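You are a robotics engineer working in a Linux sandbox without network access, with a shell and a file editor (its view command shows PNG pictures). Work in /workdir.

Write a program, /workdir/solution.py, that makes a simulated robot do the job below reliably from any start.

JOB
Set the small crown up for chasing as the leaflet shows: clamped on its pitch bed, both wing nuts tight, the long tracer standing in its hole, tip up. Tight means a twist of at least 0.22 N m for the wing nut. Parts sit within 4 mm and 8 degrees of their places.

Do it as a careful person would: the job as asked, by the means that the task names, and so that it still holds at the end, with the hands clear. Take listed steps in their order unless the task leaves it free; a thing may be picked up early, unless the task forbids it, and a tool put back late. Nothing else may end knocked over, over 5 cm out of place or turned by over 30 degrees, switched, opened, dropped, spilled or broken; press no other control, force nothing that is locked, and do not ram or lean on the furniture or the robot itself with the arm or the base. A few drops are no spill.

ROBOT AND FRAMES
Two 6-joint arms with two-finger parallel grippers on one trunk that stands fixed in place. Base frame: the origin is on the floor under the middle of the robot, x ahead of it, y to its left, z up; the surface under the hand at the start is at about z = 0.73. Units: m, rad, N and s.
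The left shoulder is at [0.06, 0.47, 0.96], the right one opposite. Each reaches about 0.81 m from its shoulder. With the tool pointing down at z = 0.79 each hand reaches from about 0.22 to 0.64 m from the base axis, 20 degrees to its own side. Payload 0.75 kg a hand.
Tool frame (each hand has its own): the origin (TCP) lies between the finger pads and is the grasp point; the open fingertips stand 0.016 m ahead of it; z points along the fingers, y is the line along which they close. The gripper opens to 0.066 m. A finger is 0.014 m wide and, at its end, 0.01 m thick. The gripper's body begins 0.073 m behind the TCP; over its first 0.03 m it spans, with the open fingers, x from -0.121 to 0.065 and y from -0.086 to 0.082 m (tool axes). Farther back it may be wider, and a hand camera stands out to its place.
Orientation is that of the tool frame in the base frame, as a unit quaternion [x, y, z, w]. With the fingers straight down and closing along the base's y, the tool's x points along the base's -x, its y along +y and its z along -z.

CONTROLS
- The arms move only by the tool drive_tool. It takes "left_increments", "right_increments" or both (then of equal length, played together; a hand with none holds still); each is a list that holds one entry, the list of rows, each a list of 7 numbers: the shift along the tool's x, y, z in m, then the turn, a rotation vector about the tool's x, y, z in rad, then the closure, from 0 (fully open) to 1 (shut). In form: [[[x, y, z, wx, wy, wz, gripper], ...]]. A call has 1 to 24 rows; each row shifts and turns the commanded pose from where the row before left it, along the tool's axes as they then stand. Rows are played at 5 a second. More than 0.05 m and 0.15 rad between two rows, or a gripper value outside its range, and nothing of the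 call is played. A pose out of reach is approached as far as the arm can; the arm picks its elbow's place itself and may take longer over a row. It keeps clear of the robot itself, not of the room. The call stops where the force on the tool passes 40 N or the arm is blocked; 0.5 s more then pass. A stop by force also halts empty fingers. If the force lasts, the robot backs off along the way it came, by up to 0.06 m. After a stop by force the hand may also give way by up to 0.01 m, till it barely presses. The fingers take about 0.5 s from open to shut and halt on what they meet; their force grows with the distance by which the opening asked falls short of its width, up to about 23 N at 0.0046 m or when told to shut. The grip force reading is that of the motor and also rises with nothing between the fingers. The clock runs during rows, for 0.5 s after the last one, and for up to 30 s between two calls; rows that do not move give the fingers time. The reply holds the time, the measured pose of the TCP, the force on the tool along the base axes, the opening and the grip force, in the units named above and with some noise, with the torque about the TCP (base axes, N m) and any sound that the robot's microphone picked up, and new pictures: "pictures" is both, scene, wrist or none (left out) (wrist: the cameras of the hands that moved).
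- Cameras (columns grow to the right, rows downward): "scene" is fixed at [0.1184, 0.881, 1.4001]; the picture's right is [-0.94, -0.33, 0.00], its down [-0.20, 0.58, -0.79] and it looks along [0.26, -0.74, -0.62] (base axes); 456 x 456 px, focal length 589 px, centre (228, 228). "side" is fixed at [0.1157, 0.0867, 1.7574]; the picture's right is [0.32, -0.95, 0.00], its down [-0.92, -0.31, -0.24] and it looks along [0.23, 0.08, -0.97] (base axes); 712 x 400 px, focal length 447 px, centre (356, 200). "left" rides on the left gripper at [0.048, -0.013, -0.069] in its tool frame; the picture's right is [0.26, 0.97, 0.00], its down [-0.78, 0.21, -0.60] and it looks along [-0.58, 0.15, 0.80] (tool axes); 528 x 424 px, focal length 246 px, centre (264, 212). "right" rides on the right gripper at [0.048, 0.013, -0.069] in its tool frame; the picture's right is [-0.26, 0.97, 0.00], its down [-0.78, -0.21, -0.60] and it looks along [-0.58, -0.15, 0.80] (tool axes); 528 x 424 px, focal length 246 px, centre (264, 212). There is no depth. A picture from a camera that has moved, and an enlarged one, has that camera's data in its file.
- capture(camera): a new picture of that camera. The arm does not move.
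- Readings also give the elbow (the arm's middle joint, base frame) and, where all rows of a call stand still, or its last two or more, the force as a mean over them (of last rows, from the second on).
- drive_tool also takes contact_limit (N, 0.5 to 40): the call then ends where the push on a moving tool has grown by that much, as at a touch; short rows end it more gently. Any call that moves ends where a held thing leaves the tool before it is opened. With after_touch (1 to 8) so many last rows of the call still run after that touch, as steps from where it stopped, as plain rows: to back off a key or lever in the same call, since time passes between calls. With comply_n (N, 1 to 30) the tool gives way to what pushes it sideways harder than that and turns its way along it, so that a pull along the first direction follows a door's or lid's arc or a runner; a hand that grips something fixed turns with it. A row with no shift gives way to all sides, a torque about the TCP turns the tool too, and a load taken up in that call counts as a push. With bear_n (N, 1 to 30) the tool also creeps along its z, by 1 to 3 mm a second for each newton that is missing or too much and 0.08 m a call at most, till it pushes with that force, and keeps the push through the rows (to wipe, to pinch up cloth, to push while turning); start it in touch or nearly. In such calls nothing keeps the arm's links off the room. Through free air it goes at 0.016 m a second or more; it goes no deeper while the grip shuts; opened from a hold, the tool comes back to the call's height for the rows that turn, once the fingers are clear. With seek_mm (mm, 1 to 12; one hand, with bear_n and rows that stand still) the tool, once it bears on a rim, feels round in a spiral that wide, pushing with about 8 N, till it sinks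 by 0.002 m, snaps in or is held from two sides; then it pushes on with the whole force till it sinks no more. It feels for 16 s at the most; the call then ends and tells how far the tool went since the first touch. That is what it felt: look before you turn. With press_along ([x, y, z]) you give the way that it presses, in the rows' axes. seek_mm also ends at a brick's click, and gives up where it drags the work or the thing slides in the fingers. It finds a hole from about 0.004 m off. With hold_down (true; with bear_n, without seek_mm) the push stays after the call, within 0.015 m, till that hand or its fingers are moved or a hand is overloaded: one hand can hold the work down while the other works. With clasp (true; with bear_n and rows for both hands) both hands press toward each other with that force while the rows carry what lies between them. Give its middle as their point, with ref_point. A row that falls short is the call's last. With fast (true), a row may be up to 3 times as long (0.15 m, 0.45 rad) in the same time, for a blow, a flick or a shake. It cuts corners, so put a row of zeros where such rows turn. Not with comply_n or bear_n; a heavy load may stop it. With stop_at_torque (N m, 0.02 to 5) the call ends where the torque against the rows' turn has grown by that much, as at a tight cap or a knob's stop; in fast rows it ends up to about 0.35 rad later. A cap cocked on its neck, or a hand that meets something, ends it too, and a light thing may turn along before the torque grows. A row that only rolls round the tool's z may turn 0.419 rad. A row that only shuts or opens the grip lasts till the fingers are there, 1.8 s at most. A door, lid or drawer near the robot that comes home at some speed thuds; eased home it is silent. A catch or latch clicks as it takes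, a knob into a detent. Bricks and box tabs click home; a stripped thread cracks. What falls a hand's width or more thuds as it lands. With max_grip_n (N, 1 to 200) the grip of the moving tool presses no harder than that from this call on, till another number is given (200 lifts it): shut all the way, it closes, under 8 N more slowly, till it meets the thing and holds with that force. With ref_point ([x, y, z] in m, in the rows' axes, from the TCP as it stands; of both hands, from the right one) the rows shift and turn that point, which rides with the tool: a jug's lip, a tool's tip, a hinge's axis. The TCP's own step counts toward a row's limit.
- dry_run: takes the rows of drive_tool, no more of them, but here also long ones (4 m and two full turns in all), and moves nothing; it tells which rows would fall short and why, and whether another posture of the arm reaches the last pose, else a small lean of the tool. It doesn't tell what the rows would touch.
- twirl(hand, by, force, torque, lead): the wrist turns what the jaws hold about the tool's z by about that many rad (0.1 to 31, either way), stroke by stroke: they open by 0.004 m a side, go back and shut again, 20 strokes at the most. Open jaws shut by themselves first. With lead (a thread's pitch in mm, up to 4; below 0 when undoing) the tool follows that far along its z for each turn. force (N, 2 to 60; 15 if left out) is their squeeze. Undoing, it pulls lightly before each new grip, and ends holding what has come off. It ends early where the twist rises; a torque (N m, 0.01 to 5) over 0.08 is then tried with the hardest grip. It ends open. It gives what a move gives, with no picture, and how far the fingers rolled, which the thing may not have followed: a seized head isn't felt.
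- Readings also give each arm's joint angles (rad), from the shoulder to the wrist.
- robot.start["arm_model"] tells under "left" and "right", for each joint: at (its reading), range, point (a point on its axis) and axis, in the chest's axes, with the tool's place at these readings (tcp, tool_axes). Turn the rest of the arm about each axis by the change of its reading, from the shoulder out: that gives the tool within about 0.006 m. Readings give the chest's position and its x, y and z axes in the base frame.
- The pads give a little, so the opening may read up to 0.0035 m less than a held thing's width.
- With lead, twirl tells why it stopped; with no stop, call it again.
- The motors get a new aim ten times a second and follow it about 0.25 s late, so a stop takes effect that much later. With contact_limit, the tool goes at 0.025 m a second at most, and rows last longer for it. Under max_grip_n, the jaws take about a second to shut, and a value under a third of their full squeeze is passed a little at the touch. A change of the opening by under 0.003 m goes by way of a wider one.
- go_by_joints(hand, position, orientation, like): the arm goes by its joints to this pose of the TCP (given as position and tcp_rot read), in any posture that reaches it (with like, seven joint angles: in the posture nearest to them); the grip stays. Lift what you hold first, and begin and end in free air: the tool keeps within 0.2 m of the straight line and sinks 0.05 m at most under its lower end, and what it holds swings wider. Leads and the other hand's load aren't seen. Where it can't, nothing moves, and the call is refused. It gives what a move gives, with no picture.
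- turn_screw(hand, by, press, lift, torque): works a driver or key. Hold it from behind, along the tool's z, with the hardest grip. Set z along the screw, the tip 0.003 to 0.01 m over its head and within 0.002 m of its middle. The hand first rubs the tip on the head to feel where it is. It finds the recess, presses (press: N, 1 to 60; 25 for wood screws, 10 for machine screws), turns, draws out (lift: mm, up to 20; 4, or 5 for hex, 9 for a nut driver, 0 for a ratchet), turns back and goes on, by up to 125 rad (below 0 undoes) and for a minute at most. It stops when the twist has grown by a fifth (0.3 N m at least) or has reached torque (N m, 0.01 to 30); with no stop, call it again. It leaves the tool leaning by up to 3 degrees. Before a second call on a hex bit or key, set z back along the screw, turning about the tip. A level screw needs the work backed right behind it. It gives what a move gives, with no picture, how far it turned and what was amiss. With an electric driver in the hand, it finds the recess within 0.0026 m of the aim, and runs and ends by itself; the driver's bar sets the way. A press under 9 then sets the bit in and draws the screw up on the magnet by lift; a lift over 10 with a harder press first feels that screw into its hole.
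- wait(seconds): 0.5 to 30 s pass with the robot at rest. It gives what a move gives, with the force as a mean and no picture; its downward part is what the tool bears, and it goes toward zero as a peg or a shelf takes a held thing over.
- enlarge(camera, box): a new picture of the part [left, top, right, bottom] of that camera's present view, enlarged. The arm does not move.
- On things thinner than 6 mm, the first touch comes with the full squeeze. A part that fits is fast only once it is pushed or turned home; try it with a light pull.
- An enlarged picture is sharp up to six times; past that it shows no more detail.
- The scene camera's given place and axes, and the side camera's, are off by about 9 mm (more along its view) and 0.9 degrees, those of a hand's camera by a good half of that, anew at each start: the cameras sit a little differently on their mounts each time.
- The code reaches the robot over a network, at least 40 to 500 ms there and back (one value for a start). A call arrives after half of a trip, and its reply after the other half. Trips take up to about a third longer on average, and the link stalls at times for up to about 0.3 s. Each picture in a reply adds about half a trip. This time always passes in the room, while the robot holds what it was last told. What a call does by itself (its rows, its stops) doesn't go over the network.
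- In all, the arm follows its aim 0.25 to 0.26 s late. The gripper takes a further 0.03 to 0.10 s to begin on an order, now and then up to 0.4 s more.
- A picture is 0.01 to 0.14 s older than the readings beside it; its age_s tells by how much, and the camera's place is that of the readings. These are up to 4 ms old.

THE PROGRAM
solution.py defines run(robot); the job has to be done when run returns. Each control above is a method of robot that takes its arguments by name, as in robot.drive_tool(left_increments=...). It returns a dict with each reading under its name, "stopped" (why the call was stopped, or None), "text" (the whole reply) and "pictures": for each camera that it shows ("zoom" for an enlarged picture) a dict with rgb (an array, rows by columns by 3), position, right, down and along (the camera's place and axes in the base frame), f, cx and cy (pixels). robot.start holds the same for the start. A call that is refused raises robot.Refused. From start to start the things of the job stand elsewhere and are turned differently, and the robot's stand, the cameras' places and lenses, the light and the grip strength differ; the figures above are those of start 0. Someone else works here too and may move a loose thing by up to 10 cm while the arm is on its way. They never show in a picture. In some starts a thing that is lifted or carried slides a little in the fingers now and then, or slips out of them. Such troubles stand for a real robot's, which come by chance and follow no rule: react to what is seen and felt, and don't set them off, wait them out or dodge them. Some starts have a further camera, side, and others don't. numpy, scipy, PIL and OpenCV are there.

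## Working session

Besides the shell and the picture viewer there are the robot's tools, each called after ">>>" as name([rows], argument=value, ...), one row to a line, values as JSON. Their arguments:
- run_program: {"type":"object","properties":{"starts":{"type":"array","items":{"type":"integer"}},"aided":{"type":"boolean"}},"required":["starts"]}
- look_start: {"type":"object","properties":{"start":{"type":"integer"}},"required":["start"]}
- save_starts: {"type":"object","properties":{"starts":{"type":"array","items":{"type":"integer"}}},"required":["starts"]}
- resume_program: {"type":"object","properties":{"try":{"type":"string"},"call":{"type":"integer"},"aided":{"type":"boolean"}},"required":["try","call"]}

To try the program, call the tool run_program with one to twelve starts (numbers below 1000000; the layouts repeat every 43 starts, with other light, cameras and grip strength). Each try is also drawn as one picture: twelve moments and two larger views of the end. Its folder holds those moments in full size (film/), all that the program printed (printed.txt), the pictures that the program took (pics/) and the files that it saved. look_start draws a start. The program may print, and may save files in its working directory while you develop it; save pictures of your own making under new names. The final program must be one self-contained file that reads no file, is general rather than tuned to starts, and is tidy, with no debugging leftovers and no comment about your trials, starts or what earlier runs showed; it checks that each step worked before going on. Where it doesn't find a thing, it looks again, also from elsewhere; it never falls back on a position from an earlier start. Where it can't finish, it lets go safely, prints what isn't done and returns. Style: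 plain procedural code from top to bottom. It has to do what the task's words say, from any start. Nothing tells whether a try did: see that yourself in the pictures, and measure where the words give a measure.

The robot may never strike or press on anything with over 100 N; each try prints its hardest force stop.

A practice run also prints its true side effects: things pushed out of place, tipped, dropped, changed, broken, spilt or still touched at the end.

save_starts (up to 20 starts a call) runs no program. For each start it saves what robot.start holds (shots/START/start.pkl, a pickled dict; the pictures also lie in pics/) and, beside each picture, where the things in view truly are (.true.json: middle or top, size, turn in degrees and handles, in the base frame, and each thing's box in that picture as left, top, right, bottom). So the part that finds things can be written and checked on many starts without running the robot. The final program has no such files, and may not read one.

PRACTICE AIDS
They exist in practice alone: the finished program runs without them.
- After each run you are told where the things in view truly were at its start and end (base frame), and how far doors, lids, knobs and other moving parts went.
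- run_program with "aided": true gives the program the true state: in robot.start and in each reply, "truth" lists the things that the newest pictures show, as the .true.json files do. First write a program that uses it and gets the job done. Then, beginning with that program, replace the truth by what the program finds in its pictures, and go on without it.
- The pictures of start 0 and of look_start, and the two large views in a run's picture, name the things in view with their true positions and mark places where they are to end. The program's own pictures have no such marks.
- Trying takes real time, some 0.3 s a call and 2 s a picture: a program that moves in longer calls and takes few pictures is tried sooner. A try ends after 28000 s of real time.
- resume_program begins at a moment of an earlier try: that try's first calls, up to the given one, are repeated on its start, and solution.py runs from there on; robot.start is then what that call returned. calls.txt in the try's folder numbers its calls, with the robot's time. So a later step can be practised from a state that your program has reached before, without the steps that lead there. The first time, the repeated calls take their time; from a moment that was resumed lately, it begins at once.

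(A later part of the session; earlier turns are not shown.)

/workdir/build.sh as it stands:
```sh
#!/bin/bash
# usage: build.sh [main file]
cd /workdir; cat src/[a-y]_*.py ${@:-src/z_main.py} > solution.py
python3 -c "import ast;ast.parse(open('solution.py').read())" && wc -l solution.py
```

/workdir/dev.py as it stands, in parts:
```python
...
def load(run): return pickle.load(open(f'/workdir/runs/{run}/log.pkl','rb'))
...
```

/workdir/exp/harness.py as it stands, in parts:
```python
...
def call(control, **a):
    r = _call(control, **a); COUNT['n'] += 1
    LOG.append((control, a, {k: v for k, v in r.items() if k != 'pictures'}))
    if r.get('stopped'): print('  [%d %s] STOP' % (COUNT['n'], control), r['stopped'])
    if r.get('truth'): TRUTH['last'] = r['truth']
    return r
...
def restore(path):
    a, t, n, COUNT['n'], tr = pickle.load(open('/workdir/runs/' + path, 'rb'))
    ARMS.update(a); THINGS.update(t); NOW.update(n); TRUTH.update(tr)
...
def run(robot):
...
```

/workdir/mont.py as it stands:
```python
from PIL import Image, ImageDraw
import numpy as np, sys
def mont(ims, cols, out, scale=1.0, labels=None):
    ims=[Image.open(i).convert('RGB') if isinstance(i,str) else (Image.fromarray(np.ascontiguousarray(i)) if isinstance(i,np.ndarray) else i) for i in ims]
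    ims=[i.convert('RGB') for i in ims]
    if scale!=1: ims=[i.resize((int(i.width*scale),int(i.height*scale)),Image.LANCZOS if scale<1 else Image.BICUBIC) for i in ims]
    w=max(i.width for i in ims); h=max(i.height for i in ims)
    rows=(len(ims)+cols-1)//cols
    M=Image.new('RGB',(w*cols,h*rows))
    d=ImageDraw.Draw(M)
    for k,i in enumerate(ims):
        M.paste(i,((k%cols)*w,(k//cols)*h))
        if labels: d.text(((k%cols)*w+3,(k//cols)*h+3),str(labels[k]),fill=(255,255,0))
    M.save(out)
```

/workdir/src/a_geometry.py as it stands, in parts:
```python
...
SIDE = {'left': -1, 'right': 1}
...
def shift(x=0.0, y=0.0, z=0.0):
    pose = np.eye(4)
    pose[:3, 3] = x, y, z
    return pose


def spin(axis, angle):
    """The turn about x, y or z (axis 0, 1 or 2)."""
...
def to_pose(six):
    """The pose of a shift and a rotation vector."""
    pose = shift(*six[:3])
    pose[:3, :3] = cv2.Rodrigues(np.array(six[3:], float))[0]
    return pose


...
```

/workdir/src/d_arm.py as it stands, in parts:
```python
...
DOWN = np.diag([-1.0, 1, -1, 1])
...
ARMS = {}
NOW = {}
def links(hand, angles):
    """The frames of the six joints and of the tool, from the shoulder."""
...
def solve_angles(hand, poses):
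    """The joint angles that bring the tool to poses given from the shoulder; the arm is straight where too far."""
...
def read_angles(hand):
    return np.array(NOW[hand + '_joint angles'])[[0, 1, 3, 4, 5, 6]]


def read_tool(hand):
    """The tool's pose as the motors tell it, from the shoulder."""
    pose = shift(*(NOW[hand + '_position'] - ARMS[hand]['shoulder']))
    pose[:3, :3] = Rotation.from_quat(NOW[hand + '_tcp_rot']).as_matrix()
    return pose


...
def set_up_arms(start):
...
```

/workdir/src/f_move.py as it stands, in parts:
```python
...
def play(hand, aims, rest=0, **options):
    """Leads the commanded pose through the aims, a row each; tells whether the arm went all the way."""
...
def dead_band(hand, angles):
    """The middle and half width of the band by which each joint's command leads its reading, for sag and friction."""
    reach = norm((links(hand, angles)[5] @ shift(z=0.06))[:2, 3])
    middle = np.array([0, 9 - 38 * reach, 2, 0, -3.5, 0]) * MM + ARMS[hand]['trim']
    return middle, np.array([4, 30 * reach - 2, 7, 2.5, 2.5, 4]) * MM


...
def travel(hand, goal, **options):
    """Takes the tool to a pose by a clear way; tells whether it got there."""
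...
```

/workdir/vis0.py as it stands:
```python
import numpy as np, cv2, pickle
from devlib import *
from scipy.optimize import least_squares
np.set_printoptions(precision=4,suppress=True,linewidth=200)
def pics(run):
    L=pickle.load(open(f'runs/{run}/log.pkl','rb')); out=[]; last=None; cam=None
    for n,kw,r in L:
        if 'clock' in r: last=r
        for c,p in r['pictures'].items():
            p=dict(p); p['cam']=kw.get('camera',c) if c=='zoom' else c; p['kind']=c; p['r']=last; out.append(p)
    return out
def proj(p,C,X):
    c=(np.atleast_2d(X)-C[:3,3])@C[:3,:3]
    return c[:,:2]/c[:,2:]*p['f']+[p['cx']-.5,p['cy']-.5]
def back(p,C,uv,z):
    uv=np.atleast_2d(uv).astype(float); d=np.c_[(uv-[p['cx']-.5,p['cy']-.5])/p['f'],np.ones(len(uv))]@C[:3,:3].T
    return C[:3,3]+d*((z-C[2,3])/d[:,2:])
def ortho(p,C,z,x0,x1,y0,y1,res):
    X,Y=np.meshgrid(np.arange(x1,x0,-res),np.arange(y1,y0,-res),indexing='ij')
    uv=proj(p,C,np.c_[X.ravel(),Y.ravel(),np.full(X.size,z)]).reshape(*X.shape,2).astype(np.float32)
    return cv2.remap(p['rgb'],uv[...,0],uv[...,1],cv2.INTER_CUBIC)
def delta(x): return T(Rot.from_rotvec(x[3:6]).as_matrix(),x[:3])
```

>>> resume_program(try="012_start42", call=122, aided=true)

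```text
start 42: the program ran to its end; ended at 347 s after 128 calls; force stops 0; side effects: none; picture: runs/021_start42/film.png
truly, at the start (base frame, m): pitch bed middle [0.489, 0.282, 0.76], turned -31.0 degrees; small pitch-filled crown middle [0.377, 0.197, 0.78], turned 0.0 degrees; clamp bar middle [0.437, -0.238, 0.761], turned -90.0 degrees; long tracer middle [0.55, -0.333, 0.764], turned -90.0 degrees; wing nut middle [0.504, -0.415, 0.756], turned -112.0 degrees; wing nut middle [0.613, -0.181, 0.756], turned 146.0 degrees; chasing clamp middle [0.417, -0.048, 0.807], turned -90.0 degrees; grey work board middle [0.452, -0.048, 0.747], turned -90.0 degrees
truly, at the end (base frame, m): pitch bed middle [0.418, -0.023, 0.784], turned -90.0 degrees; small pitch-filled crown middle [0.417, -0.029, 0.815], turned -1.0 degrees; clamp bar middle [0.417, -0.002, 0.852], turned -90.0 degrees; long tracer middle [0.55, -0.333, 0.764], turned -90.0 degrees; wing nut middle [0.485, -0.002, 0.878], turned -87.0 degrees; wing nut middle [0.374, 0.131, 0.753], turned 42.0 degrees; chasing clamp middle [0.417, -0.048, 0.807], turned -90.0 degrees; grey work board middle [0.452, -0.048, 0.747], turned -90.0 degrees; leaflet middle [0.77, -0.046, 0.863], turned -93.0 degrees; blue name plate middle [0.417, 0.455, 0.766], turned -90.0 degrees; red name plate middle [0.465, 0.455, 0.766], turned -90.0 degrees; plate block middle [0.465, 0.455, 0.74], turned -90.0 degrees; yellow name plate middle [0.513, 0.455, 0.766], turned -90.0 degrees; blue checked cloth middle [0.504, 0.631, 0.747]; divider middle [0.665, 0.428, 0.768], turned -90.0 degrees
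.4  0.9] [-4.5 -0.5 -1.5] score 0.62 gap 0.0389 at [-68.2  46.1 125.1] [ 0.6  4.4 74.6]
    truth nut [-68.  47. 135.] yaw 75.0 tilt 7
  [205 drive_tool] STOP stopped in row 2 (right hand): the held thing left the tool; the commanded pose is now the measured one
  held False moved [0. 0. 0.] [0. 0. 0.] score 0.62 gap 0.0 at [-69.4  44.4 128.2] [ 0.5  5.1 74.8]
    truth nut [  87. -367.   11.] yaw -112.0 tilt 0
    truth nut [-44. 180.   8.] yaw 44.0 tilt 103
nut1 ('right', np.int64(2), '[ 68.   46.  122.5] [ 0.  0. 45.]', np.True_)
  settle 3 [ 1.5 -2.6  2. ]
  settle 4 [-1.1  0.1 -0.8]
  held True moved [1.  0.4 0.3] [-0.3  0.8 -0.1] score 0.69 gap 0.0159 at [  84.3 -368.8   39.5] [  -0.8   -0.3 -111.6]
    truth nut [  84. -368.   51.] yaw -112.0 tilt 1
  sight right False [0. 0. 0. 0. 0. 0.]
  held True moved [ 0.1 -0.  -0. ] [0.  0.3 0. ] score 0.68 gap 0.0159 at [ 68.8  43.8 168.3] [-0.7  0.8 44.4]
    truth nut [ 69.  44. 179.] yaw 45.0 tilt 1
  settle 8 [-0.3 -0.4 -2.6]
down [ 68.3  46.3 123. ] [-0.1 -0.1 45.2] [-0.6, -1.9, 4.1] 0.0158
  held True moved [ 1.1  0.1 -0.2] [0.3 0.7 1.1] score 0.71 gap 0.0158 at [ 67.5  45.5 122.8] [-0.1  0.6 44.1]
    truth nut [ 68.  46. 133.] yaw 44.0 tilt 0
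  letgo at [ 67.5  45.5 122.8] [-0.1  0.6 44.1] F [-0.6, -1.9, 4.1]
   nut [ 67.7  45.7 123.4] [-0.1  0.4 44.1] score 0.71
    truth nut [ 68.  46. 133.] yaw 44.0 tilt 0
lean 18.0 [ 0.82  0.91  0.72  0.    1.23 -0.  ]
  settle 1 [-0.5 -0.2 -1.2]
short range 0.056542582841820455
q5 0.052 start 0.056542582841820455
start #242 t336 [ 66.5  44.  142.3] [  0.7 -18.1  44.3] F [-12.8, -13.6, -1.7] T [0.03, -0.17, 0.08] gap 0.0599 0.2
CK nut1on call 242 t 335.7
stroke 0 False tw -0.12 -> -0.14 [-0.6, -1.0, 1.7] 0.0224 [ 69.   47.3 132.6]
 -0.0079, 0.8865]
right_tcp_rot: [0.889, 0.435, 0.13, -0.051]
right_force: [-0.6, -1.0, 1.7]
right_torque: [-0.15, 0.02, 0.12]
right_finger_gap: 0.0224
right_gripper_force: 0.5
right_joint angles: [0.824, 0.916, 0.0, 0.71, 0.002, 1.234, 3.054]
right_elbow: [0.2449, -0.2692, 1.0935]
right hand out of reach, approached as far as the arm can: row 8 (row 8: joint 6 at its end (1 is at the shoulder); short by 0.001 m and 0.105 rad)
right joints allow a turn about the tool's z of: [0.0, -6.109]
chest position: [-0.0001, -0.0001, 0.9602]
chest axes: [[1.0, 0.0, 0.0], [0.0, 1.0, 0.0], [0.0, 0.0, 1.0]]
   expect yaw 95
   nut [ 68.3  46.1 122.6] [-0.4  1.2 91.9] score 0.53
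    truth nut [ 68.  46. 133.] yaw -87.0 tilt 0
CK nut1 call 250 t 346.5
```

```bash
cd /workdir; head -50 runs/021_start42/printed.txt | cut -c1-200
```

```text
nut2 ('right', np.int64(28), '[-68.   46.  122.5] [ 0.  0. 75.]', np.True_)
  settle 1 [-0.4  0.6 -2. ]
  settle 2 [-0.5  0.4  0.7]
  held True moved [ 0.9  0.4 -0.6] [ 0.1 -0.1  0.2] score 0.74 gap 0.04 at [ 193.5 -134.3   41.8] [  0.5  -0.6 146.1]
    truth nut [ 193. -133.   53.] yaw 146.0 tilt 1
  sight right True [-0.  -0.  -0.1  0.2  0.   0.2]
  held True moved [-0.  0.  0.] [0. 0. 0.] score 0.71 gap 0.04 at [-67.1  44.  166.2] [-0.6  0.5 75.6]
    truth nut [-67.  45. 175.] yaw 76.0 tilt 1
  settle 8 [0.3 0.5 1.2]
down [-68.2  45.8 125.9] [ 0.2  0.2 74.7] [3.0, 7.9, 1.6] 0.04
  held True moved [-0.4 -0.2  1.4] [ 0.5 -0.2 -0.3] score 0.75 gap 0.04 at [-68.1  45.9 124.4] [ 0.4 -0.2 75.1]
    truth nut [-68.  46. 134.] yaw 75.0 tilt 0
  held True moved [ 0.  0. -0.] [ 0. -0. -0.] score 0.76 gap 0.04 at [-68.1  45.9 123.9] [ 0.4 -0.3 75.5]
    truth nut [-68.  46. 134.] yaw 76.0 tilt 0
  settle 2 [-0.1 -0.1  0. ]
down [-67.7  46.1 124.9] [-0.  -0.2 75. ] [1.0, 4.8, 6.9] 0.04
  held True moved [-0.6  0.6  0.3] [-1.6 -1.5 -0.9] score 0.75 gap 0.04 at [-68.3  45.7 124.3] [ 1.5  1.6 75.2]
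    truth nut [-68.  46. 134.] yaw 75.0 tilt 2
  held True moved [-0.  -0.   0.1] [0. 0. 0.] score 0.75 gap 0.04 at [-68.6  45.3 125.1] [ 1.7  1.7 75.2]
    truth nut [-68.  46. 135.] yaw 75.0 tilt 2
  settle 4 [-0.5 -0.  -0.2]
down [-67.5  45.9 125. ] [ 0.2  0.1 75. ] [-0.6, 1.1, 6.5] 0.04
  held True moved [-0.9  0.   0.7] [ 0.2 -0.  -0.5] score 0.76 gap 0.04 at [-68.1  46.  124. ] [ 0.2  0.1 75.5]
    truth nut [-68.  46. 133.] yaw 76.0 tilt 0
  held True moved [-0. -0.  0.] [-0. -0.  0.] score 0.75 gap 0.04 at [-68.5  45.4 124.7] [ 0.1  0.1 75.2]
    truth nut [-68.  46. 135.] yaw 75.0 tilt 0
  settle 2 [-0.1 -0.5  0.4]
down [-68.5  45.8 124.1] [ 0.1  0.2 74.9] [0.7, 2.5, 4.5] 0.04
  held True moved [-0.1 -0.   0. ] [ 0.1 -0.2  0. ] score 0.77 gap 0.04 at [-68.5  45.9 124. ] [ 0.3  0.  74.9]
    truth nut [-68.  46. 133.] yaw 75.0 tilt 0
  held True moved [ 0.  -0.1  0.2] [0.2 0.4 0.1] score 0.76 gap 0.04 at [-68.2  45.3 125.2] [ 0.  -0.  75.2]
    truth nut [-68.  46. 135.] yaw 75.0 tilt 0
  settle 8 [-0.7  0.1 -0.2]
down [-67.8  46.7 125.6] [ 0.3 -0.1 75.1] [0.1, 0.2, 3.8] 0.0395
  held True moved [-0.1  0.9  1. ] [-2.5  1.2 -1.4] score 0.76 gap 0.0395 at [-67.8  45.8 124.6] [-0.9  2.8 75.5]
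    truth nut [-68.  47. 134.] yaw 76.0 tilt 3
  held True moved [ 0.  -0.1 -0. ] [ 0.2 -0.   0.2] score 0.75 gap 0.0395 at [-68.4  45.  126. ] [-0.9  2.8 75.1]
    truth nut [-68.  46. 136.] yaw 75.0 tilt 3
  settle 8 [0.6 1.  0.4]
down [-67.5  47.3 126.3] [-0.1 -0.3 74.7] [-0.6, -1.7, 5.8] 0.0389
  held True moved [-0.8  1.4  0.9] [-4.5 -0.5 -1.5] score 0.62 gap 0.0389 at [-68.2  46.1 125.1] [ 0.6  4.4 74.6]
    truth nut [-68.  47. 135.] yaw 75.0 tilt 7
  [205 drive_tool] STOP stopped in row 2 (right hand): the held thing left the tool; the commanded pose is now the measured one
  held False moved [0. 0. 0.] [0. 0. 0.] score 0.62 gap 0.0 at [-69.4  44.4 128.2] [ 0.5  5.1 74.8]
    truth nut [  87. -367.   11.] yaw -112.0 tilt 0
    truth nut [-44. 180.   8.] yaw 44.0 tilt 103
nut1 ('right', np.int64(2), '[ 68.   46.  122.5] [ 0.  0. 45.]', np.True_)
  settle 3 [ 1.5 -2.6  2. ]
  settle 4 [-1.1  0.1 -0.8]
  held True moved [1.  0.4 0.3] [-0.3  0.8 -0.1] score 0.69 gap 0.0159 at [  84.3 -368.8   39.5] [  -0.8   -0.3 -111.6]
```

View /workdir/runs/021_start42/film.png

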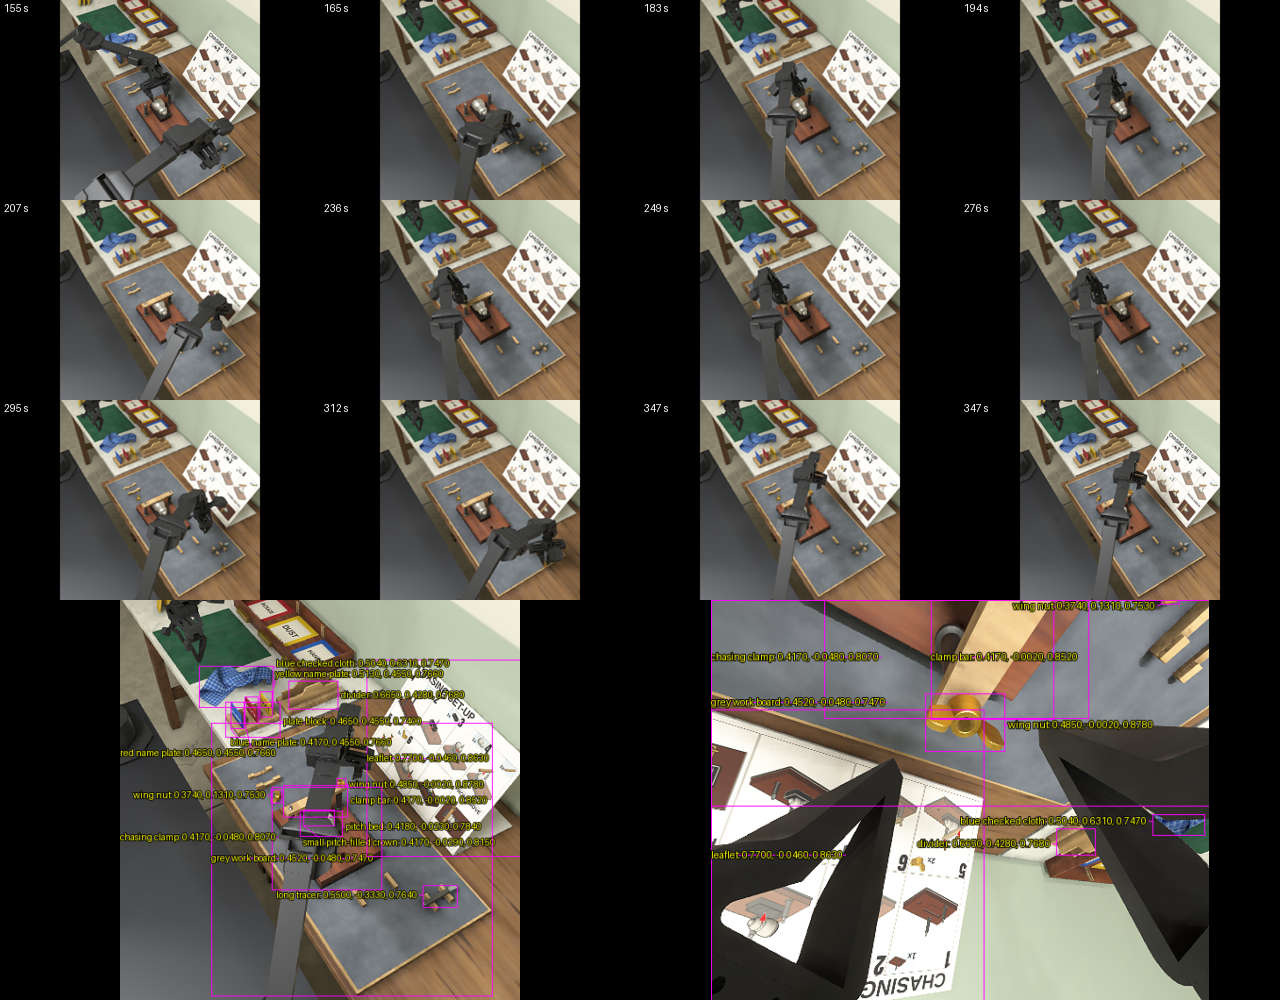

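```bash
cd /workdir; cat > an30.py <<'EOF'
from dev import *
L,V=load(sys.argv[1]); n0=int(sys.argv[2]); a,b=int(sys.argv[3]),int(sys.argv[4]); h=sys.argv[5] if len(sys.argv)>5 else 'right'
for k,(c,arg,r) in enumerate(L):
    n=n0+k+1
    if a<=n<=b:
        rows=np.array(arg.get(h+'_increments',[[[0]*7]])[0])
        tn=[t for t in r.get('truth',[]) if t['name']=='wing nut' and t['centre'][2]>.8]
        print(n,c[:5],len(rows),'cmd',(rows[:,:3].sum(0)*1e3).round(1),'pos',(np.array(r[h+'_position'])*1e3).round(1),'F',r[h+'_force'],'T',r[h+'_torque'],r[h+'_finger_gap'],[ (t['centre'],t.get('tilt')) for t in tn], [l for l in r['text'].split('\n') if 'sound' in l or 'click' in l])
EOF
python3 an30.py 021_start42 122 140 206 | cut -c1-220
```

```text
140 drive 2 cmd [1.6 1.  3.8] pos [348.4  -5.8 899.3] F [-0.2, 2.7, 3.0] T [-0.09, 0.07, 0.05] 0.04 [([0.349, -0.001, 0.882], 0)] []
141 drive 2 cmd [  4.6   0.8 -11.1] pos [348.1  -7.1 896.5] F [6.2, 15.5, -2.3] T [-0.15, 0.11, 0.05] 0.04 [([0.349, -0.002, 0.878], 0)] []
142 drive 2 cmd [ 2.8 -2.9 -5.5] pos [348.   -7.1 896.5] F [2.3, 5.1, -7.6] T [-0.2, -0.04, 0.11] 0.04 [([0.349, -0.002, 0.878], 0)] []
143 drive 2 cmd [ 2.5 -0.3 -2.5] pos [349.8  -8.9 901.8] F [-1.4, -1.2, -4.9] T [0.09, 0.03, 0.05] 0.04 [([0.351, -0.004, 0.884], 1)] []
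144 drive 2 cmd [-11.9   1.2  16.4] pos [349.   -6.2 901.3] F [1.4, 1.3, 1.2] T [-0.07, -0.04, -0.06] 0.04 [([0.35, -0.001, 0.883], 0)] []
145 drive 2 cmd [-0.9  0.5  1.8] pos [348.6  -7.2 897.5] F [2.4, 3.5, 3.2] T [-0.08, 0.1, 0.04] 0.04 [([0.349, -0.002, 0.879], 2)] []
146 drive 2 cmd [ 2.5 -2.4 -4.8] pos [348.3  -7.2 897.2] F [-5.5, -11.1, -2.2] T [0.32, 0.05, 0.03] 0.04 [([0.349, -0.002, 0.878], 0)] []
147 drive 2 cmd [ 3.5  0.5 -0.8] pos [348.3  -6.9 898.1] F [-6.2, -12.0, -1.9] T [0.1, -0.07, -0.02] 0.04 [([0.349, -0.002, 0.879], 0)] []
148 drive 5 cmd [ 0.6  1.3 -1.7] pos [348.5  -6.8 897.7] F [3.0, 7.9, 1.6] T [-0.27, 0.04, 0.0] 0.04 [([0.349, -0.002, 0.879], 0)] []Traceback (most recent call last):
  File "/workdir/an30.py", line 8, in <module>
    print(n,c[:5],len(rows),'cmd',(rows[:,:3].sum(0)*1e3).round(1),'pos',(np.array(r[h+'_position'])*1e3).round(1),'F',r[h+'_force'],'T',r[h+'_torque'],r[h+'_finger_gap'],[ (t['centre'],t.get('tilt')) for t in tn], [l for l in r['text'].split('\n') if 'sound' in l or 'click' in l])
                                                                                   ~^^^^^^^^^^^^^^^
KeyError: 'right_position'
```

```bash
cd /workdir; sed -i 's/    if a<=n<=b:/    if a<=n<=b and h+"_position" in r:/' an30.py; python3 an30.py 021_start42 122 132 206 | cut -c1-220;  python3 an30.py 021_start42 122 222 250 | cut -c1-220
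```

```text
132 drive 7 cmd [ 12.3  -1.5 -42.4] pos [ 607.7 -188.4  811.6] F [-0.4, -0.8, -4.9] T [0.06, -0.11, 0.02] 0.04 [] []
135 drive 24 cmd [164.7  -0.3 -86.5] pos [465.9 -55.1 907.3] F [13.5, 13.8, 0.7] T [-0.03, 0.15, -0.08] 0.04 [([0.466, -0.049, 0.891], 32)] []
136 drive 19 cmd [-68.9  79.4 -45.8] pos [349.1  -8.3 937.8] F [-0.8, -2.0, 2.2] T [-0.03, -0.06, -0.08] 0.04 [([0.35, -0.003, 0.92], 1)] []
139 drive 6 cmd [-13.4  -2.7  33.5] pos [347.8  -5.9 902.3] F [1.3, 3.3, 3.3] T [-0.14, 0.05, 0.0] 0.04 [([0.349, -0.001, 0.885], 0)] []
140 drive 2 cmd [1.6 1.  3.8] pos [348.4  -5.8 899.3] F [-0.2, 2.7, 3.0] T [-0.09, 0.07, 0.05] 0.04 [([0.349, -0.001, 0.882], 0)] []
141 drive 2 cmd [  4.6   0.8 -11.1] pos [348.1  -7.1 896.5] F [6.2, 15.5, -2.3] T [-0.15, 0.11, 0.05] 0.04 [([0.349, -0.002, 0.878], 0)] []
142 drive 2 cmd [ 2.8 -2.9 -5.5] pos [348.   -7.1 896.5] F [2.3, 5.1, -7.6] T [-0.2, -0.04, 0.11] 0.04 [([0.349, -0.002, 0.878], 0)] []
143 drive 2 cmd [ 2.5 -0.3 -2.5] pos [349.8  -8.9 901.8] F [-1.4, -1.2, -4.9] T [0.09, 0.03, 0.05] 0.04 [([0.351, -0.004, 0.884], 1)] []
144 drive 2 cmd [-11.9   1.2  16.4] pos [349.   -6.2 901.3] F [1.4, 1.3, 1.2] T [-0.07, -0.04, -0.06] 0.04 [([0.35, -0.001, 0.883], 0)] []
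145 drive 2 cmd [-0.9  0.5  1.8] pos [348.6  -7.2 897.5] F [2.4, 3.5, 3.2] T [-0.08, 0.1, 0.04] 0.04 [([0.349, -0.002, 0.879], 2)] []
146 drive 2 cmd [ 2.5 -2.4 -4.8] pos [348.3  -7.2 897.2] F [-5.5, -11.1, -2.2] T [0.32, 0.05, 0.03] 0.04 [([0.349, -0.002, 0.878], 0)] []
147 drive 2 cmd [ 3.5  0.5 -0.8] pos [348.3  -6.9 898.1] F [-6.2, -12.0, -1.9] T [0.1, -0.07, -0.02] 0.04 [([0.349, -0.002, 0.879], 0)] []
148 drive 5 cmd [ 0.6  1.3 -1.7] pos [348.5  -6.8 897.7] F [3.0, 7.9, 1.6] T [-0.27, 0.04, 0.0] 0.04 [([0.349, -0.002, 0.879], 0)] []
151 drive 3 cmd [ 1.5  0.  -2.9] pos [348.5  -6.9 897.1] F [3.3, 11.2, 0.3] T [-0.11, 0.08, -0.15] 0.04 [([0.349, -0.002, 0.879], 0)] []
154 drive 2 cmd [-4.8 -1.   4.7] pos [349.   -7.7 899.6] F [-7.2, -14.1, -1.6] T [0.1, 0.0, 0.07] 0.04 [([0.35, -0.003, 0.881], 1)] []
155 drive 2 cmd [ 2.4 -0.  -0.3] pos [348.5  -6.4 900.7] F [-6.7, -13.7, -1.7] T [0.08, -0.06, -0.04] 0.04 [([0.349, -0.002, 0.882], 0)] []
156 drive 5 cmd [-3.2  2.1  7.6] pos [348.7  -6.5 898.1] F [1.0, 4.8, 6.9] T [-0.11, 0.02, 0.0] 0.04 [([0.349, -0.002, 0.879], 2)] []
159 drive 3 cmd [  7.3  -2.1 -19.5] pos [348.5  -6.8 898.9] F [1.1, 1.0, -5.8] T [0.18, -0.16, 0.01] 0.04 [([0.349, -0.002, 0.88], 2)] []
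162 drive 2 cmd [-3.1  1.6  1.3] pos [347.5  -7.  901. ] F [6.5, 15.0, -0.6] T [-0.16, 0.13, 0.01] 0.04 [([0.348, -0.002, 0.882], 0)] []
163 drive 2 cmd [-2.6 -1.9  9.2] pos [347.8  -6.  900.8] F [-2.1, -5.9, -0.1] T [0.06, 0.01, 0.09] 0.04 [([0.349, -0.001, 0.882], 0)] []
164 drive 2 cmd [3.1 1.7 1. ] pos [348.5  -7.9 902.5] F [-6.3, -13.2, -0.4] T [0.11, 0.02, -0.08] 0.04 [([0.35, -0.003, 0.883], 1)] []
165 drive 2 cmd [-2.7  1.8  4.3] pos [348.9  -6.8 901.2] F [-2.1, -1.8, 2.0] T [-0.12, -0.01, -0.11] 0.04 [([0.35, -0.002, 0.882], 0)] []
166 drive 6 cmd [-2.2  0.1  4.2] pos [348.9  -6.9 898.6] F [-0.6, 1.1, 6.5] T [0.04, 0.05, 0.04] 0.04 [([0.349, -0.002, 0.878], 0)] []
169 drive 3 cmd [  6.6  -3.6 -21.4] pos [348.4  -7.5 899.3] F [1.1, -1.9, -4.3] T [0.14, 0.03, 0.09] 0.04 [([0.349, -0.002, 0.879], 0)] []
172 drive 2 cmd [ 1.3 -0.6 -2.5] pos [349.6  -6.  905.2] F [1.3, 3.5, -2.4] T [-0.1, 0.13, 0.04] 0.04 [([0.35, -0.001, 0.885], 0)] []
173 drive 2 cmd [-3.2  2.6  4.8] pos [349.   -6.5 901.7] F [3.8, 8.4, -1.4] T [0.12, 0.02, 0.08] 0.04 [([0.349, -0.001, 0.881], 0)] []
174 drive 5 cmd [-6.6  1.5 16.2] pos [348.5  -7.  898.7] F [0.7, 2.5, 4.5] T [-0.17, 0.13, 0.02] 0.04 [([0.349, -0.002, 0.878], 0)] []
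177 drive 3 cmd [  8.4  -2.5 -19. ] pos [348.7  -7.6 900.1] F [0.7, 1.4, -5.3] T [0.14, 0.02, 0.07] 0.04 [([0.349, -0.002, 0.88], 0)] []
180 drive 2 cmd [-4.4  0.6 10.5] pos [348.9  -7.3 903.3] F [-6.4, -13.0, -1.3] T [0.1, -0.04, 0.03] 0.04 [([0.349, -0.002, 0.883], 0)] []
181 drive 2 cmd [-0.7 -1.3  0.8] pos [349.4  -6.4 902.4] F [-6.6, -13.9, -1.6] T [0.09, -0.03, 0.03] 0.04 [([0.35, -0.001, 0.882], 0)] []
182 drive 2 cmd [ 2.7  2.  -8.4] pos [348.3  -6.3 900. ] F [6.8, 15.3, 0.0] T [-0.13, 0.05, 0.06] 0.0395 [([0.349, -0.001, 0.879], 3)] []
183 drive 2 cmd [ 3.3 -1.3 -4. ] pos [348.6  -6.1 902.6] F [3.3, 7.9, -3.2] T [-0.07, 0.12, -0.02] 0.0395 [([0.349, -0.001, 0.882], 3)] []
184 drive 2 cmd [1.7 2.9 3.4] pos [349.8  -6.4 902.6] F [7.3, 15.0, -1.0] T [-0.09, 0.13, 0.01] 0.0395 [([0.35, -0.001, 0.882], 3)] []
185 drive 2 cmd [-1.2  0.7 -0. ] pos [349.   -8.2 902.6] F [7.0, 13.6, -0.9] T [-0.07, 0.13, 0.02] 0.0395 [([0.35, -0.003, 0.882], 3)] []
186 drive 2 cmd [-4.1 -1.9  9.3] pos [349.   -8.2 902.8] F [-5.7, -11.1, -0.7] T [0.07, -0.03, -0.04] 0.0395 [([0.35, -0.003, 0.882], 3)] []
187 drive 2 cmd [-0.6 -1.3  0.2] pos [349.5  -6.9 902.6] F [-5.9, -13.8, -1.9] T [0.12, -0.07, -0.05] 0.0395 [([0.35, -0.002, 0.882], 3)] []
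188 drive 6 cmd [-4.   2.6  7.7] pos [349.2  -6.2 900.5] F [0.1, 0.2, 3.8] T [-0.09, 0.13, 0.0] 0.0395 [([0.349, -0.001, 0.879], 3)] []
191 drive 3 cmd [  8.4  -2.9 -21.4] pos [348.6  -6.9 901.9] F [0.1, 0.3, -5.1] T [0.1, 0.03, 0.04] 0.0395 [([0.349, -0.002, 0.881], 3)] []
194 drive 2 cmd [1.  3.6 4.2] pos [350.7  -7.9 904.2] F [6.7, 15.8, -1.1] T [-0.15, 0.0, 0.04] 0.0395 [([0.351, -0.002, 0.883], 0)] []
195 drive 2 cmd [-4.2 -0.5 -0.4] pos [349.8  -8.6 902.9] F [7.0, 15.1, -0.6] T [-0.19, 0.02, 0.06] 0.0395 [([0.35, -0.003, 0.882], 0)] []
196 drive 2 cmd [-0.9 -0.9 -0.5] pos [348.6  -7.4 902.5] F [7.2, 15.3, -0.1] T [-0.11, 0.09, -0.01] 0.0395 [([0.349, -0.001, 0.881], 0)] []
197 drive 2 cmd [-2.2  0.7  9. ] pos [348.3 -10.1 902.7] F [-5.1, -12.5, -0.6] T [0.15, 0.02, 0.07] 0.0395 [([0.348, -0.004, 0.882], 1)] []
198 drive 2 cmd [ 3.5 -2.1  0.9] pos [349.1  -6.6 904.2] F [-5.0, -9.0, -0.5] T [-0.07, -0.01, -0.11] 0.0395 [([0.349, -0.001, 0.883], 0)] []
199 drive 2 cmd [-1.6  4.5  4.8] pos [349.9  -7.8 901.4] F [1.6, 4.3, 2.4] T [-0.03, 0.09, 0.05] 0.0396 [([0.35, -0.002, 0.88], 3)] []
200 drive 2 cmd [  2.6  -4.1 -16.9] pos [349.4  -7.7 901.1] F [1.2, 2.1, -5.3] T [0.1, -0.12, -0.04] 0.0396 [([0.349, -0.002, 0.88], 2)] []
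201 drive 2 cmd [ 0.4 -0.2 -2. ] pos [348.6  -8.3 902.8] F [-0.6, -2.8, -4.9] T [0.09, -0.08, -0.08] 0.0396 [([0.348, -0.002, 0.882], 2)] []
202 drive 5 cmd [-7.4  3.6 19.3] pos [349.6  -6.3 901.9] F [-0.6, -1.7, 5.8] T [0.12, 0.02, 0.01] 0.0389 [([0.349, -0.001, 0.88], 7)] []
205 drive 2 cmd [  7.6  -3.3 -19. ] pos [348.4  -7.6 905. ] F [-3.6, -5.5, -0.9] T [0.11, 0.06, 0.07] 0.0 [] []
223 drive 22 cmd [ 203.8  281.  -171.1] pos [488.4  -9.9 934.2] F [-6.8, -7.2, -0.2] T [-0.03, 0.13, -0.06] 0.0159 [([0.486, -0.004, 0.924], 1)] []
226 drive 6 cmd [ 7.8  2.1 21.9] pos [485.4  -7.4 899.6] F [13.5, 16.3, 0.4] T [-0.15, 0.07, -0.11] 0.0159 [([0.483, -0.001, 0.89], 0)] []
227 drive 2 cmd [ 6.  -5.8 17.3] pos [489.5 -10.  896.2] F [5.4, 5.1, 2.0] T [-0.11, 0.16, 0.02] 0.0159 [([0.488, -0.004, 0.886], 1)] []
228 drive 2 cmd [1.1 6.  2.6] pos [488.   -9.4 894.6] F [-3.7, -2.6, 1.1] T [0.03, -0.04, -0.07] 0.0159 [([0.486, -0.003, 0.884], 1)] []
229 drive 2 cmd [-1.   1.3 -0.1] pos [487.  -10.7 892. ] F [-11.6, -12.8, -1.3] T [0.06, -0.04, -0.06] 0.0159 [([0.484, -0.004, 0.882], 0)] []
230 drive 2 cmd [-2.5  1.  -0.5] pos [488.2  -8.6 892.4] F [-11.9, -12.7, -1.6] T [-0.05, 0.1, 0.08] 0.0159 [([0.486, -0.002, 0.882], 0)] []
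231 drive 2 cmd [ -7.3   0.7 -18.5] pos [487.2  -7.2 896.1] F [9.2, 9.3, -2.2] T [-0.18, 0.04, -0.11] 0.0159 [([0.485, -0.001, 0.886], 1)] []
232 drive 2 cmd [ 3.8 -6.2  4.8] pos [488.3  -8.9 893.3] F [7.0, 9.7, -2.0] T [0.05, -0.08, -0.05] 0.0159 [([0.486, -0.003, 0.883], 1)] []
233 drive 2 cmd [3.4 4.8 9.4] pos [487.9  -9.4 894.6] F [-9.0, -9.6, -0.6] T [-0.02, 0.02, -0.03] 0.0159 [([0.485, -0.003, 0.885], 0)] []
234 drive 2 cmd [-0.2  1.2  1.5] pos [487.8  -7.7 895.8] F [-7.7, -8.7, -1.2] T [-0.01, 0.03, -0.04] 0.0159 [([0.485, -0.002, 0.886], 1)] []
235 drive 7 cmd [ 6.1 -0.8  9.7] pos [487.8  -7.8 888.8] F [-0.6, -1.9, 4.1] T [-0.11, 0.18, 0.08] 0.0158 [([0.485, -0.002, 0.878], 0)] []
238 drive 1 cmd [0. 0. 0.] pos [487.6  -8.5 888.5] F [-8.3, -9.2, -1.7] T [0.12, -0.03, 0.0] 0.0599 [([0.485, -0.002, 0.878], 0)] []
241 drive 2 cmd [-0.8 -4.3 -1.3] pos [486.3  -8.9 886.2] F [-13.3, -14.5, -1.4] T [0.03, -0.12, 0.04] 0.0599 [([0.485, -0.002, 0.878], 0)] []
242 drive 2 cmd [0. 0. 0.] pos [486.5  -8.8 886.3] F [-12.8, -13.6, -1.7] T [0.03, -0.17, 0.08] 0.0599 [([0.485, -0.002, 0.878], 0)] []
243 drive 1 cmd [0. 0. 0.] pos [485.9  -9.1 885.7] F [-13.4, -12.8, -2.1] T [0.05, -0.11, 0.11] 0.022 [([0.485, -0.002, 0.878], 0)] []
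244 drive 10 cmd [0. 0. 0.] pos [486.8  -7.9 886.5] F [-0.6, -1.0, 1.7] T [-0.15, 0.02, 0.12] 0.0224 [([0.485, -0.002, 0.878], 0)] []
245 drive 1 cmd [ 0. -0.  0.] pos [487.5  -8.5 886.7] F [-4.7, -3.0, 0.6] T [0.05, -0.11, 0.0] 0.022 [([0.485, -0.002, 0.878], 0)] []
246 drive 1 cmd [0. 0. 0.] pos [487.9  -8.9 886.5] F [-1.5, -0.3, -0.9] T [0.12, -0.03, 0.02] 0.0601 [([0.485, -0.002, 0.878], 0)] []
247 drive 8 cmd [-0. -0.  0.] pos [488.  -10.  885.3] F [-6.3, -6.4, 1.2] T [-0.09, 0.05, -0.06] 0.0601 [([0.485, -0.002, 0.878], 0)] []
250 drive 5 cmd [-10.5   0.6 -38.6] pos [486.3 -12.2 916.7] F [-8.4, -8.3, -4.2] T [0.08, -0.08, -0.08] 0.0601 [([0.485, -0.002, 0.878], 0)] []
```

```bash
cd /workdir; cat > an31.py <<'EOF'
from dev import *
def jac(h,q):
    fr=links(h,q); p=fr[-1][:3,3]; s=SIDE[h]
    ax=[s*fr[0][:3,2],fr[1][:3,1],fr[2][:3,1],s*fr[3][:3,2],fr[4][:3,1],s*fr[5][:3,2]]
    return np.array([np.r_[np.cross(a,p-f[:3,3]),a] for a,f in zip(ax,fr)])
def series(run,ck,h):
    L,V=load(run)
    if ck:
        a,t,n,c,tr=pickle.load(open('runs/'+ck,'rb')); ARMS.update(a); NOW.update(n)
    else:
        s=int(run.split('start')[1]); set_up_arms(pickle.load(open(f'shots/{s}/start.pkl','rb')))
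    aim=ARMS[h]['aim']; out=[]
    for c,arg,r in L:
        if h+'_position' not in r: continue
        NOW.update(r)
        rows=arg.get(h+'_increments',[[]])[0]
        for row in rows: aim=aim@to_pose(row[:6])
        if r.get('stopped') or c=='go_by_joints' or 'out of reach' in r['text']: aim=read_tool(h); ok=0
        else: ok=1
        q=solve_angles(h,read_tool(h)); qc=solve_angles(h,aim)
        tau=-jac(h,q)@np.r_[r[h+'_force'],r[h+'_torque']]
        out.append(np.r_[r['clock'],len(rows),ok,q,qc,tau])
    return np.array(out)
if __name__=='__main__':
    S=series('021_start42','012_start42/ck_bar.pkl','right')
    np.set_printoptions(precision=2,suppress=True,linewidth=220)
    for a,b in zip(S[6:45],S[7:]):
        print('%.1f'%(b[0]-a[0]),int(b[1]),'dq',((b[3:9]-a[3:9])*1e3).round(1),'lead',((b[9:15]-b[3:9])*1e3).round(1),'tau',b[15:])
EOF
python3 an31.py
```

```text
2.1 7 dq [ -0.1 -70.8  -4.1  -7.8  87.3  25.5] lead [  1.6 -30.8  -0.1  -5.4  -6.2   5. ] tau [ 0.31 -2.99 -1.71  0.28 -0.23  0.04]
6.7 24 dq [  421.8  -185.      5.5  -338.9   262.1 -2421.4] lead [  2.6 -32.8  21.    1.2 -10.4  -2.8] tau [ 0.08  1.3   4.53  0.11  3.7  -0.08]
4.4 19 dq [  306.8   -56.5    31.5  -247.2   182.  -1773.1] lead [ 3.1  1.2  9.8  7.2 -5.   3.2] tau [ 0.29  1.14  0.2   0.22 -0.46 -0.07]
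2.7 6 dq [  0.8  26.8  68.6   4.8 -91.6  40.2] lead [  0.8  -2.6  18.6   8.3 -11.6   5.2] tau [-0.35  1.84  1.69  0.25  0.56  0.05]
1.0 2 dq [ -1.4   0.9   8.3   0.4 -12.5   4.5] lead [ -3.7  -3.6  20.6   8.2 -10.4   7.1] tau [-0.92  1.66  1.36 -0.02  0.4   0.08]
1.1 2 dq [-0.5  2.1  5.6  0.  -1.2  1. ] lead [ -4.1 -29.   17.    8.   -4.6   7.9] tau [-1.65 -0.36  3.25 -0.11  3.19  0.11]
1.1 2 dq [-0.7 -1.1  1.5  2.4 -1.7  1.2] lead [ -3.8 -31.    1.1   5.4  -0.5   7.6] tau [-0.51 -3.92 -1.03 -0.3   1.01  0.16]
1.0 2 dq [-1.1 -3.6 -9.2 -8.4 17.   3.5] lead [ -2.4 -29.3   5.2   5.3 -13.4   3.8] tau [-0.35 -2.68 -1.79 -0.56 -0.22  0.02]
1.1 2 dq [ 1.   0.8 -1.3  6.4 -9.3 -6.9] lead [  3.6  -3.7  22.4   5.3 -17.2   1.5] tau [ 0.33  0.71  0.74  0.29  0.27 -0.04]
1.1 2 dq [-0.6  0.9 11.   0.7 -8.6  4.9] lead [  4.6  -3.8  16.9   4.  -12.2   4.2] tau [0.06 1.88 1.87 0.36 0.73 0.08]
1.1 2 dq [ 2.   0.   2.1 -4.6 -0.9 -0.5] lead [ 3.5 -3.8 -1.8  4.9 -3.9 -2.4] tau [ 0.63 -1.7  -3.44 -0.56 -2.18 -0.07]
1.0 2 dq [  0.2   6.1 -14.3   1.2  14.3  -2.1] lead [ -4.  -10.    4.9   9.  -12.4  -1.7] tau [ 0.61 -1.75 -3.74 -0.41 -2.57 -0.06]
1.7 5 dq [-2.  -0.6  1.2  4.9 -3.2  3.8] lead [ -3.3 -27.6  30.3   5.2 -31.3   6.3] tau [-0.89  1.13  2.28  0.19  1.43  0.09]
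1.8 3 dq [-0.2 -2.4  6.4  0.  -6.8 -4.4] lead [ -2.3 -32.   26.5   0.7 -26.   -1.2] tau [-1.55  0.76  2.8  -0.19  2.15 -0.1 ]
1.7 2 dq [  4.5   4.  -11.7 -16.3  18.3   9.5] lead [ 2.2 -4.9  4.1  9.4 -9.5  2.3] tau [ 0.68 -1.73 -4.22 -0.49 -3.03  0.03]
1.1 2 dq [-0.6  1.1 -7.5  7.5  3.2 -4. ] lead [ -3.9  -6.3   6.2  10.9 -11.1  -1.3] tau [ 0.89 -1.73 -4.08 -0.38 -2.95 -0.07]
1.7 5 dq [ -0.8  -0.9  10.3   0.4 -12.5   5.1] lead [ -3.5  -2.8  18.8  10.7 -15.3   4.9] tau [-0.92  3.93  3.1   0.37  0.84  0.04]
1.8 3 dq [-1.   0.2 -3.9  3.7  5.9 -3.4] lead [ -2.1 -29.4   0.9   8.2  -2.3  -3.6] tau [ 0.21 -2.83 -1.15 -0.2   0.5  -0.07]
1.7 2 dq [  9.2 -28.3  50.4 -26.4 -45.3  33.8] lead [  2.1 -29.7  17.    2.4 -13.6   8.2] tau [-1.31  0.44  3.68  0.13  3.08  0.08]
1.0 2 dq [ 1.1  0.   1.4 -3.1 -6.2  9.6] lead [ 0.7 -4.7  3.   2.5 -8.7  1.7] tau [ 0.63 -0.37 -1.53 -0.03 -1.17  0.06]
1.1 2 dq [-0.4 -0.2 -4.  -5.5 12.6 -2.4] lead [ -5.1  -3.6   4.6   8.  -14.4  -6.6] tau [ 0.98 -0.97 -3.63 -0.4  -2.85 -0.11]
1.1 2 dq [ -2.5   0.9   1.    7.1  -8.9 -10.3] lead [ -3.7  -3.4  16.8   6.5 -13.2  -0.4] tau [-0.34  0.83 -0.12 -0.07 -0.62 -0.06]
1.8 6 dq [-0.5  4.5  0.3  1.3 -1.5  4.4] lead [ -1.7  -3.6  25.    2.5 -21.7  11.3] tau [-0.64  3.58  2.15  0.25  0.2   0.03]
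1.9 3 dq [ 1.4 -1.5  1.  -2.5  3.7  7.4] lead [  2.6 -30.9   2.3   2.6  -6.8   4.1] tau [ 0.97 -2.29 -1.49 -0.08 -0.13  0.04]
1.6 2 dq [  0.1  -0.2 -18.9  -1.8  14.3   0.4] lead [  2.3 -30.6  11.8   4.3 -13.    3.4] tau [-0.45 -1.24  0.04 -0.24  0.63  0.09]
1.1 2 dq [ -0.    0.   11.4   1.  -10.5   2. ] lead [  2.1 -30.3  17.4   7.8 -10.    0.7] tau [-0.75 -0.12  1.95 -0.    1.97  0.03]
1.7 5 dq [0.3 5.  0.8 0.7 0.8 0.8] lead [  1.6  -6.4  23.2   6.6 -20.    2. ] tau [-0.42  2.38  1.77  0.26  0.33  0.09]
1.8 3 dq [ -1.9  -1.9  -2.2   3.7   4.6 -10.4] lead [  3.  -30.9   4.    3.3  -6.    4. ] tau [-0.15 -2.65 -1.07 -0.41  0.46  0.02]
1.7 2 dq [  0.7   0.7 -11.5  -1.4  12.6   0.5] lead [ 2.6 -3.7  3.1  5.4 -7.8  3.7] tau [ 0.77 -1.42 -3.81 -0.4  -2.77 -0.01]
1.0 2 dq [-0.2  5.1 -6.3  0.1  1.  -0.6] lead [  2.4  -7.    8.5   9.1 -14.6   4.1] tau [ 0.93 -1.66 -4.13 -0.4  -2.96 -0.01]
1.1 2 dq [  0.1  -2.4  11.3   4.3 -11.7   0.9] lead [  2.  -29.6  12.5   6.8  -5.7   3.5] tau [-1.32  0.87  3.99  0.26  3.23  0.11]
1.1 2 dq [  0.8   2.1 -11.8  -2.4  12.8  -2.7] lead [  0.8 -32.4  10.7   3.   -9.3   5.7] tau [-0.73 -1.35  1.02 -0.23  1.61  0.02]
1.1 2 dq [-1.8 -0.7  1.7 -1.6 -3.5  1.4] lead [ -3.4 -34.5  22.5   4.6 -11.4   8. ] tau [-0.97  0.28  3.63  0.18  3.2   0.06]
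1.1 2 dq [ 0.2 -6.4 11.8 -0.8 -2.6  3.9] lead [ -3.  -30.2  14.9   9.1  -9.2   4.9] tau [-0.72  0.28  3.36  0.22  2.94  0.06]
1.0 2 dq [-0.   0.1 -1.   0.1  1.1  1.6] lead [-2.5 -2.6 -0.9 11.3 -6.1 -3.5] tau [ 0.62 -1.02 -3.19 -0.36 -2.42 -0.07]
1.1 2 dq [  0.1   6.1 -10.4   0.3   4.1  -1.5] lead [-2.2 -4.5  2.8 13.2 -9.1 -6.6] tau [ 1.31 -1.75 -4.09 -0.3  -2.89 -0.1 ]
1.9 6 dq [-1.4  0.7  4.1  6.5 -8.8 -6.5] lead [ -0.4  -3.2  23.6   7.5 -17.3   1.4] tau [-0.01  1.94  1.06  0.2  -0.08  0.05]
1.8 3 dq [ 1.2  0.6 -5.5 -1.1 11.5  2.6] lead [  2.5 -33.    7.6  -0.2 -10.1   6.4] tau [-0.08 -2.66 -1.36 -0.43  0.17  0.01]
1.7 2 dq [-12.6 -37.1  55.   18.8 -63.3  10.1] lead [ -1.2 -32.8  24.9   6.7 -18.   11.2] tau [-1.54  0.23  3.83  0.14  3.3   0.09]
```

```bash
cd /workdir; cat > exp/e11.py <<'EOF'
def Q(h): return solve_angles(h, read_tool(h))
def hold(h, lead, rest):
    q = read_angles(h); play(h, [links(h, Q(h) + lead)[-1]], rest=rest)
def main(robot):
    restore('012_start42/ck_bar.pkl'); h = 'right'
    for goal in (shift(-.068, .046, .19) @ spin(2, 1.3) @ DOWN, shift(.068, .046, .19) @ spin(2, .8) @ spin(1, -.3) @ DOWN, shift(0, -.25, .08) @ spin(2, .3) @ DOWN):
        travel(h, goal)
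        mid, half = dead_band(h, read_angles(h)); print('q', read_angles(h), 'trim', ARMS[h]['trim'] * 1e3, 'mid', mid * 1e3, 'half', half * 1e3)
        for s in (0, .4, -.4, .7, -.7, 1, -1, 1.3, -1.3, 0):
            hold(h, mid + s * half, 1)
            q0, r0, t0 = Q(h), read_angles(h), NOW['clock']; l0 = solve_angles(h, ARMS[h]['aim']) - q0
            out = []
            for k in range(2):
                call('wait', seconds=3); out.append((read_angles(h) - r0) * 1e3)
            print('s', s, 'lead', (l0 * 1e3).round(1), 'd3', out[0].round(), 'd6', out[1].round(), ((Q(h) - q0) * 1e3).round(1), 'F', NOW[h + '_force'])
EOF
./build.sh exp/harness.py exp/aid.py exp/e11.py
```

```text
1169 solution.py
```

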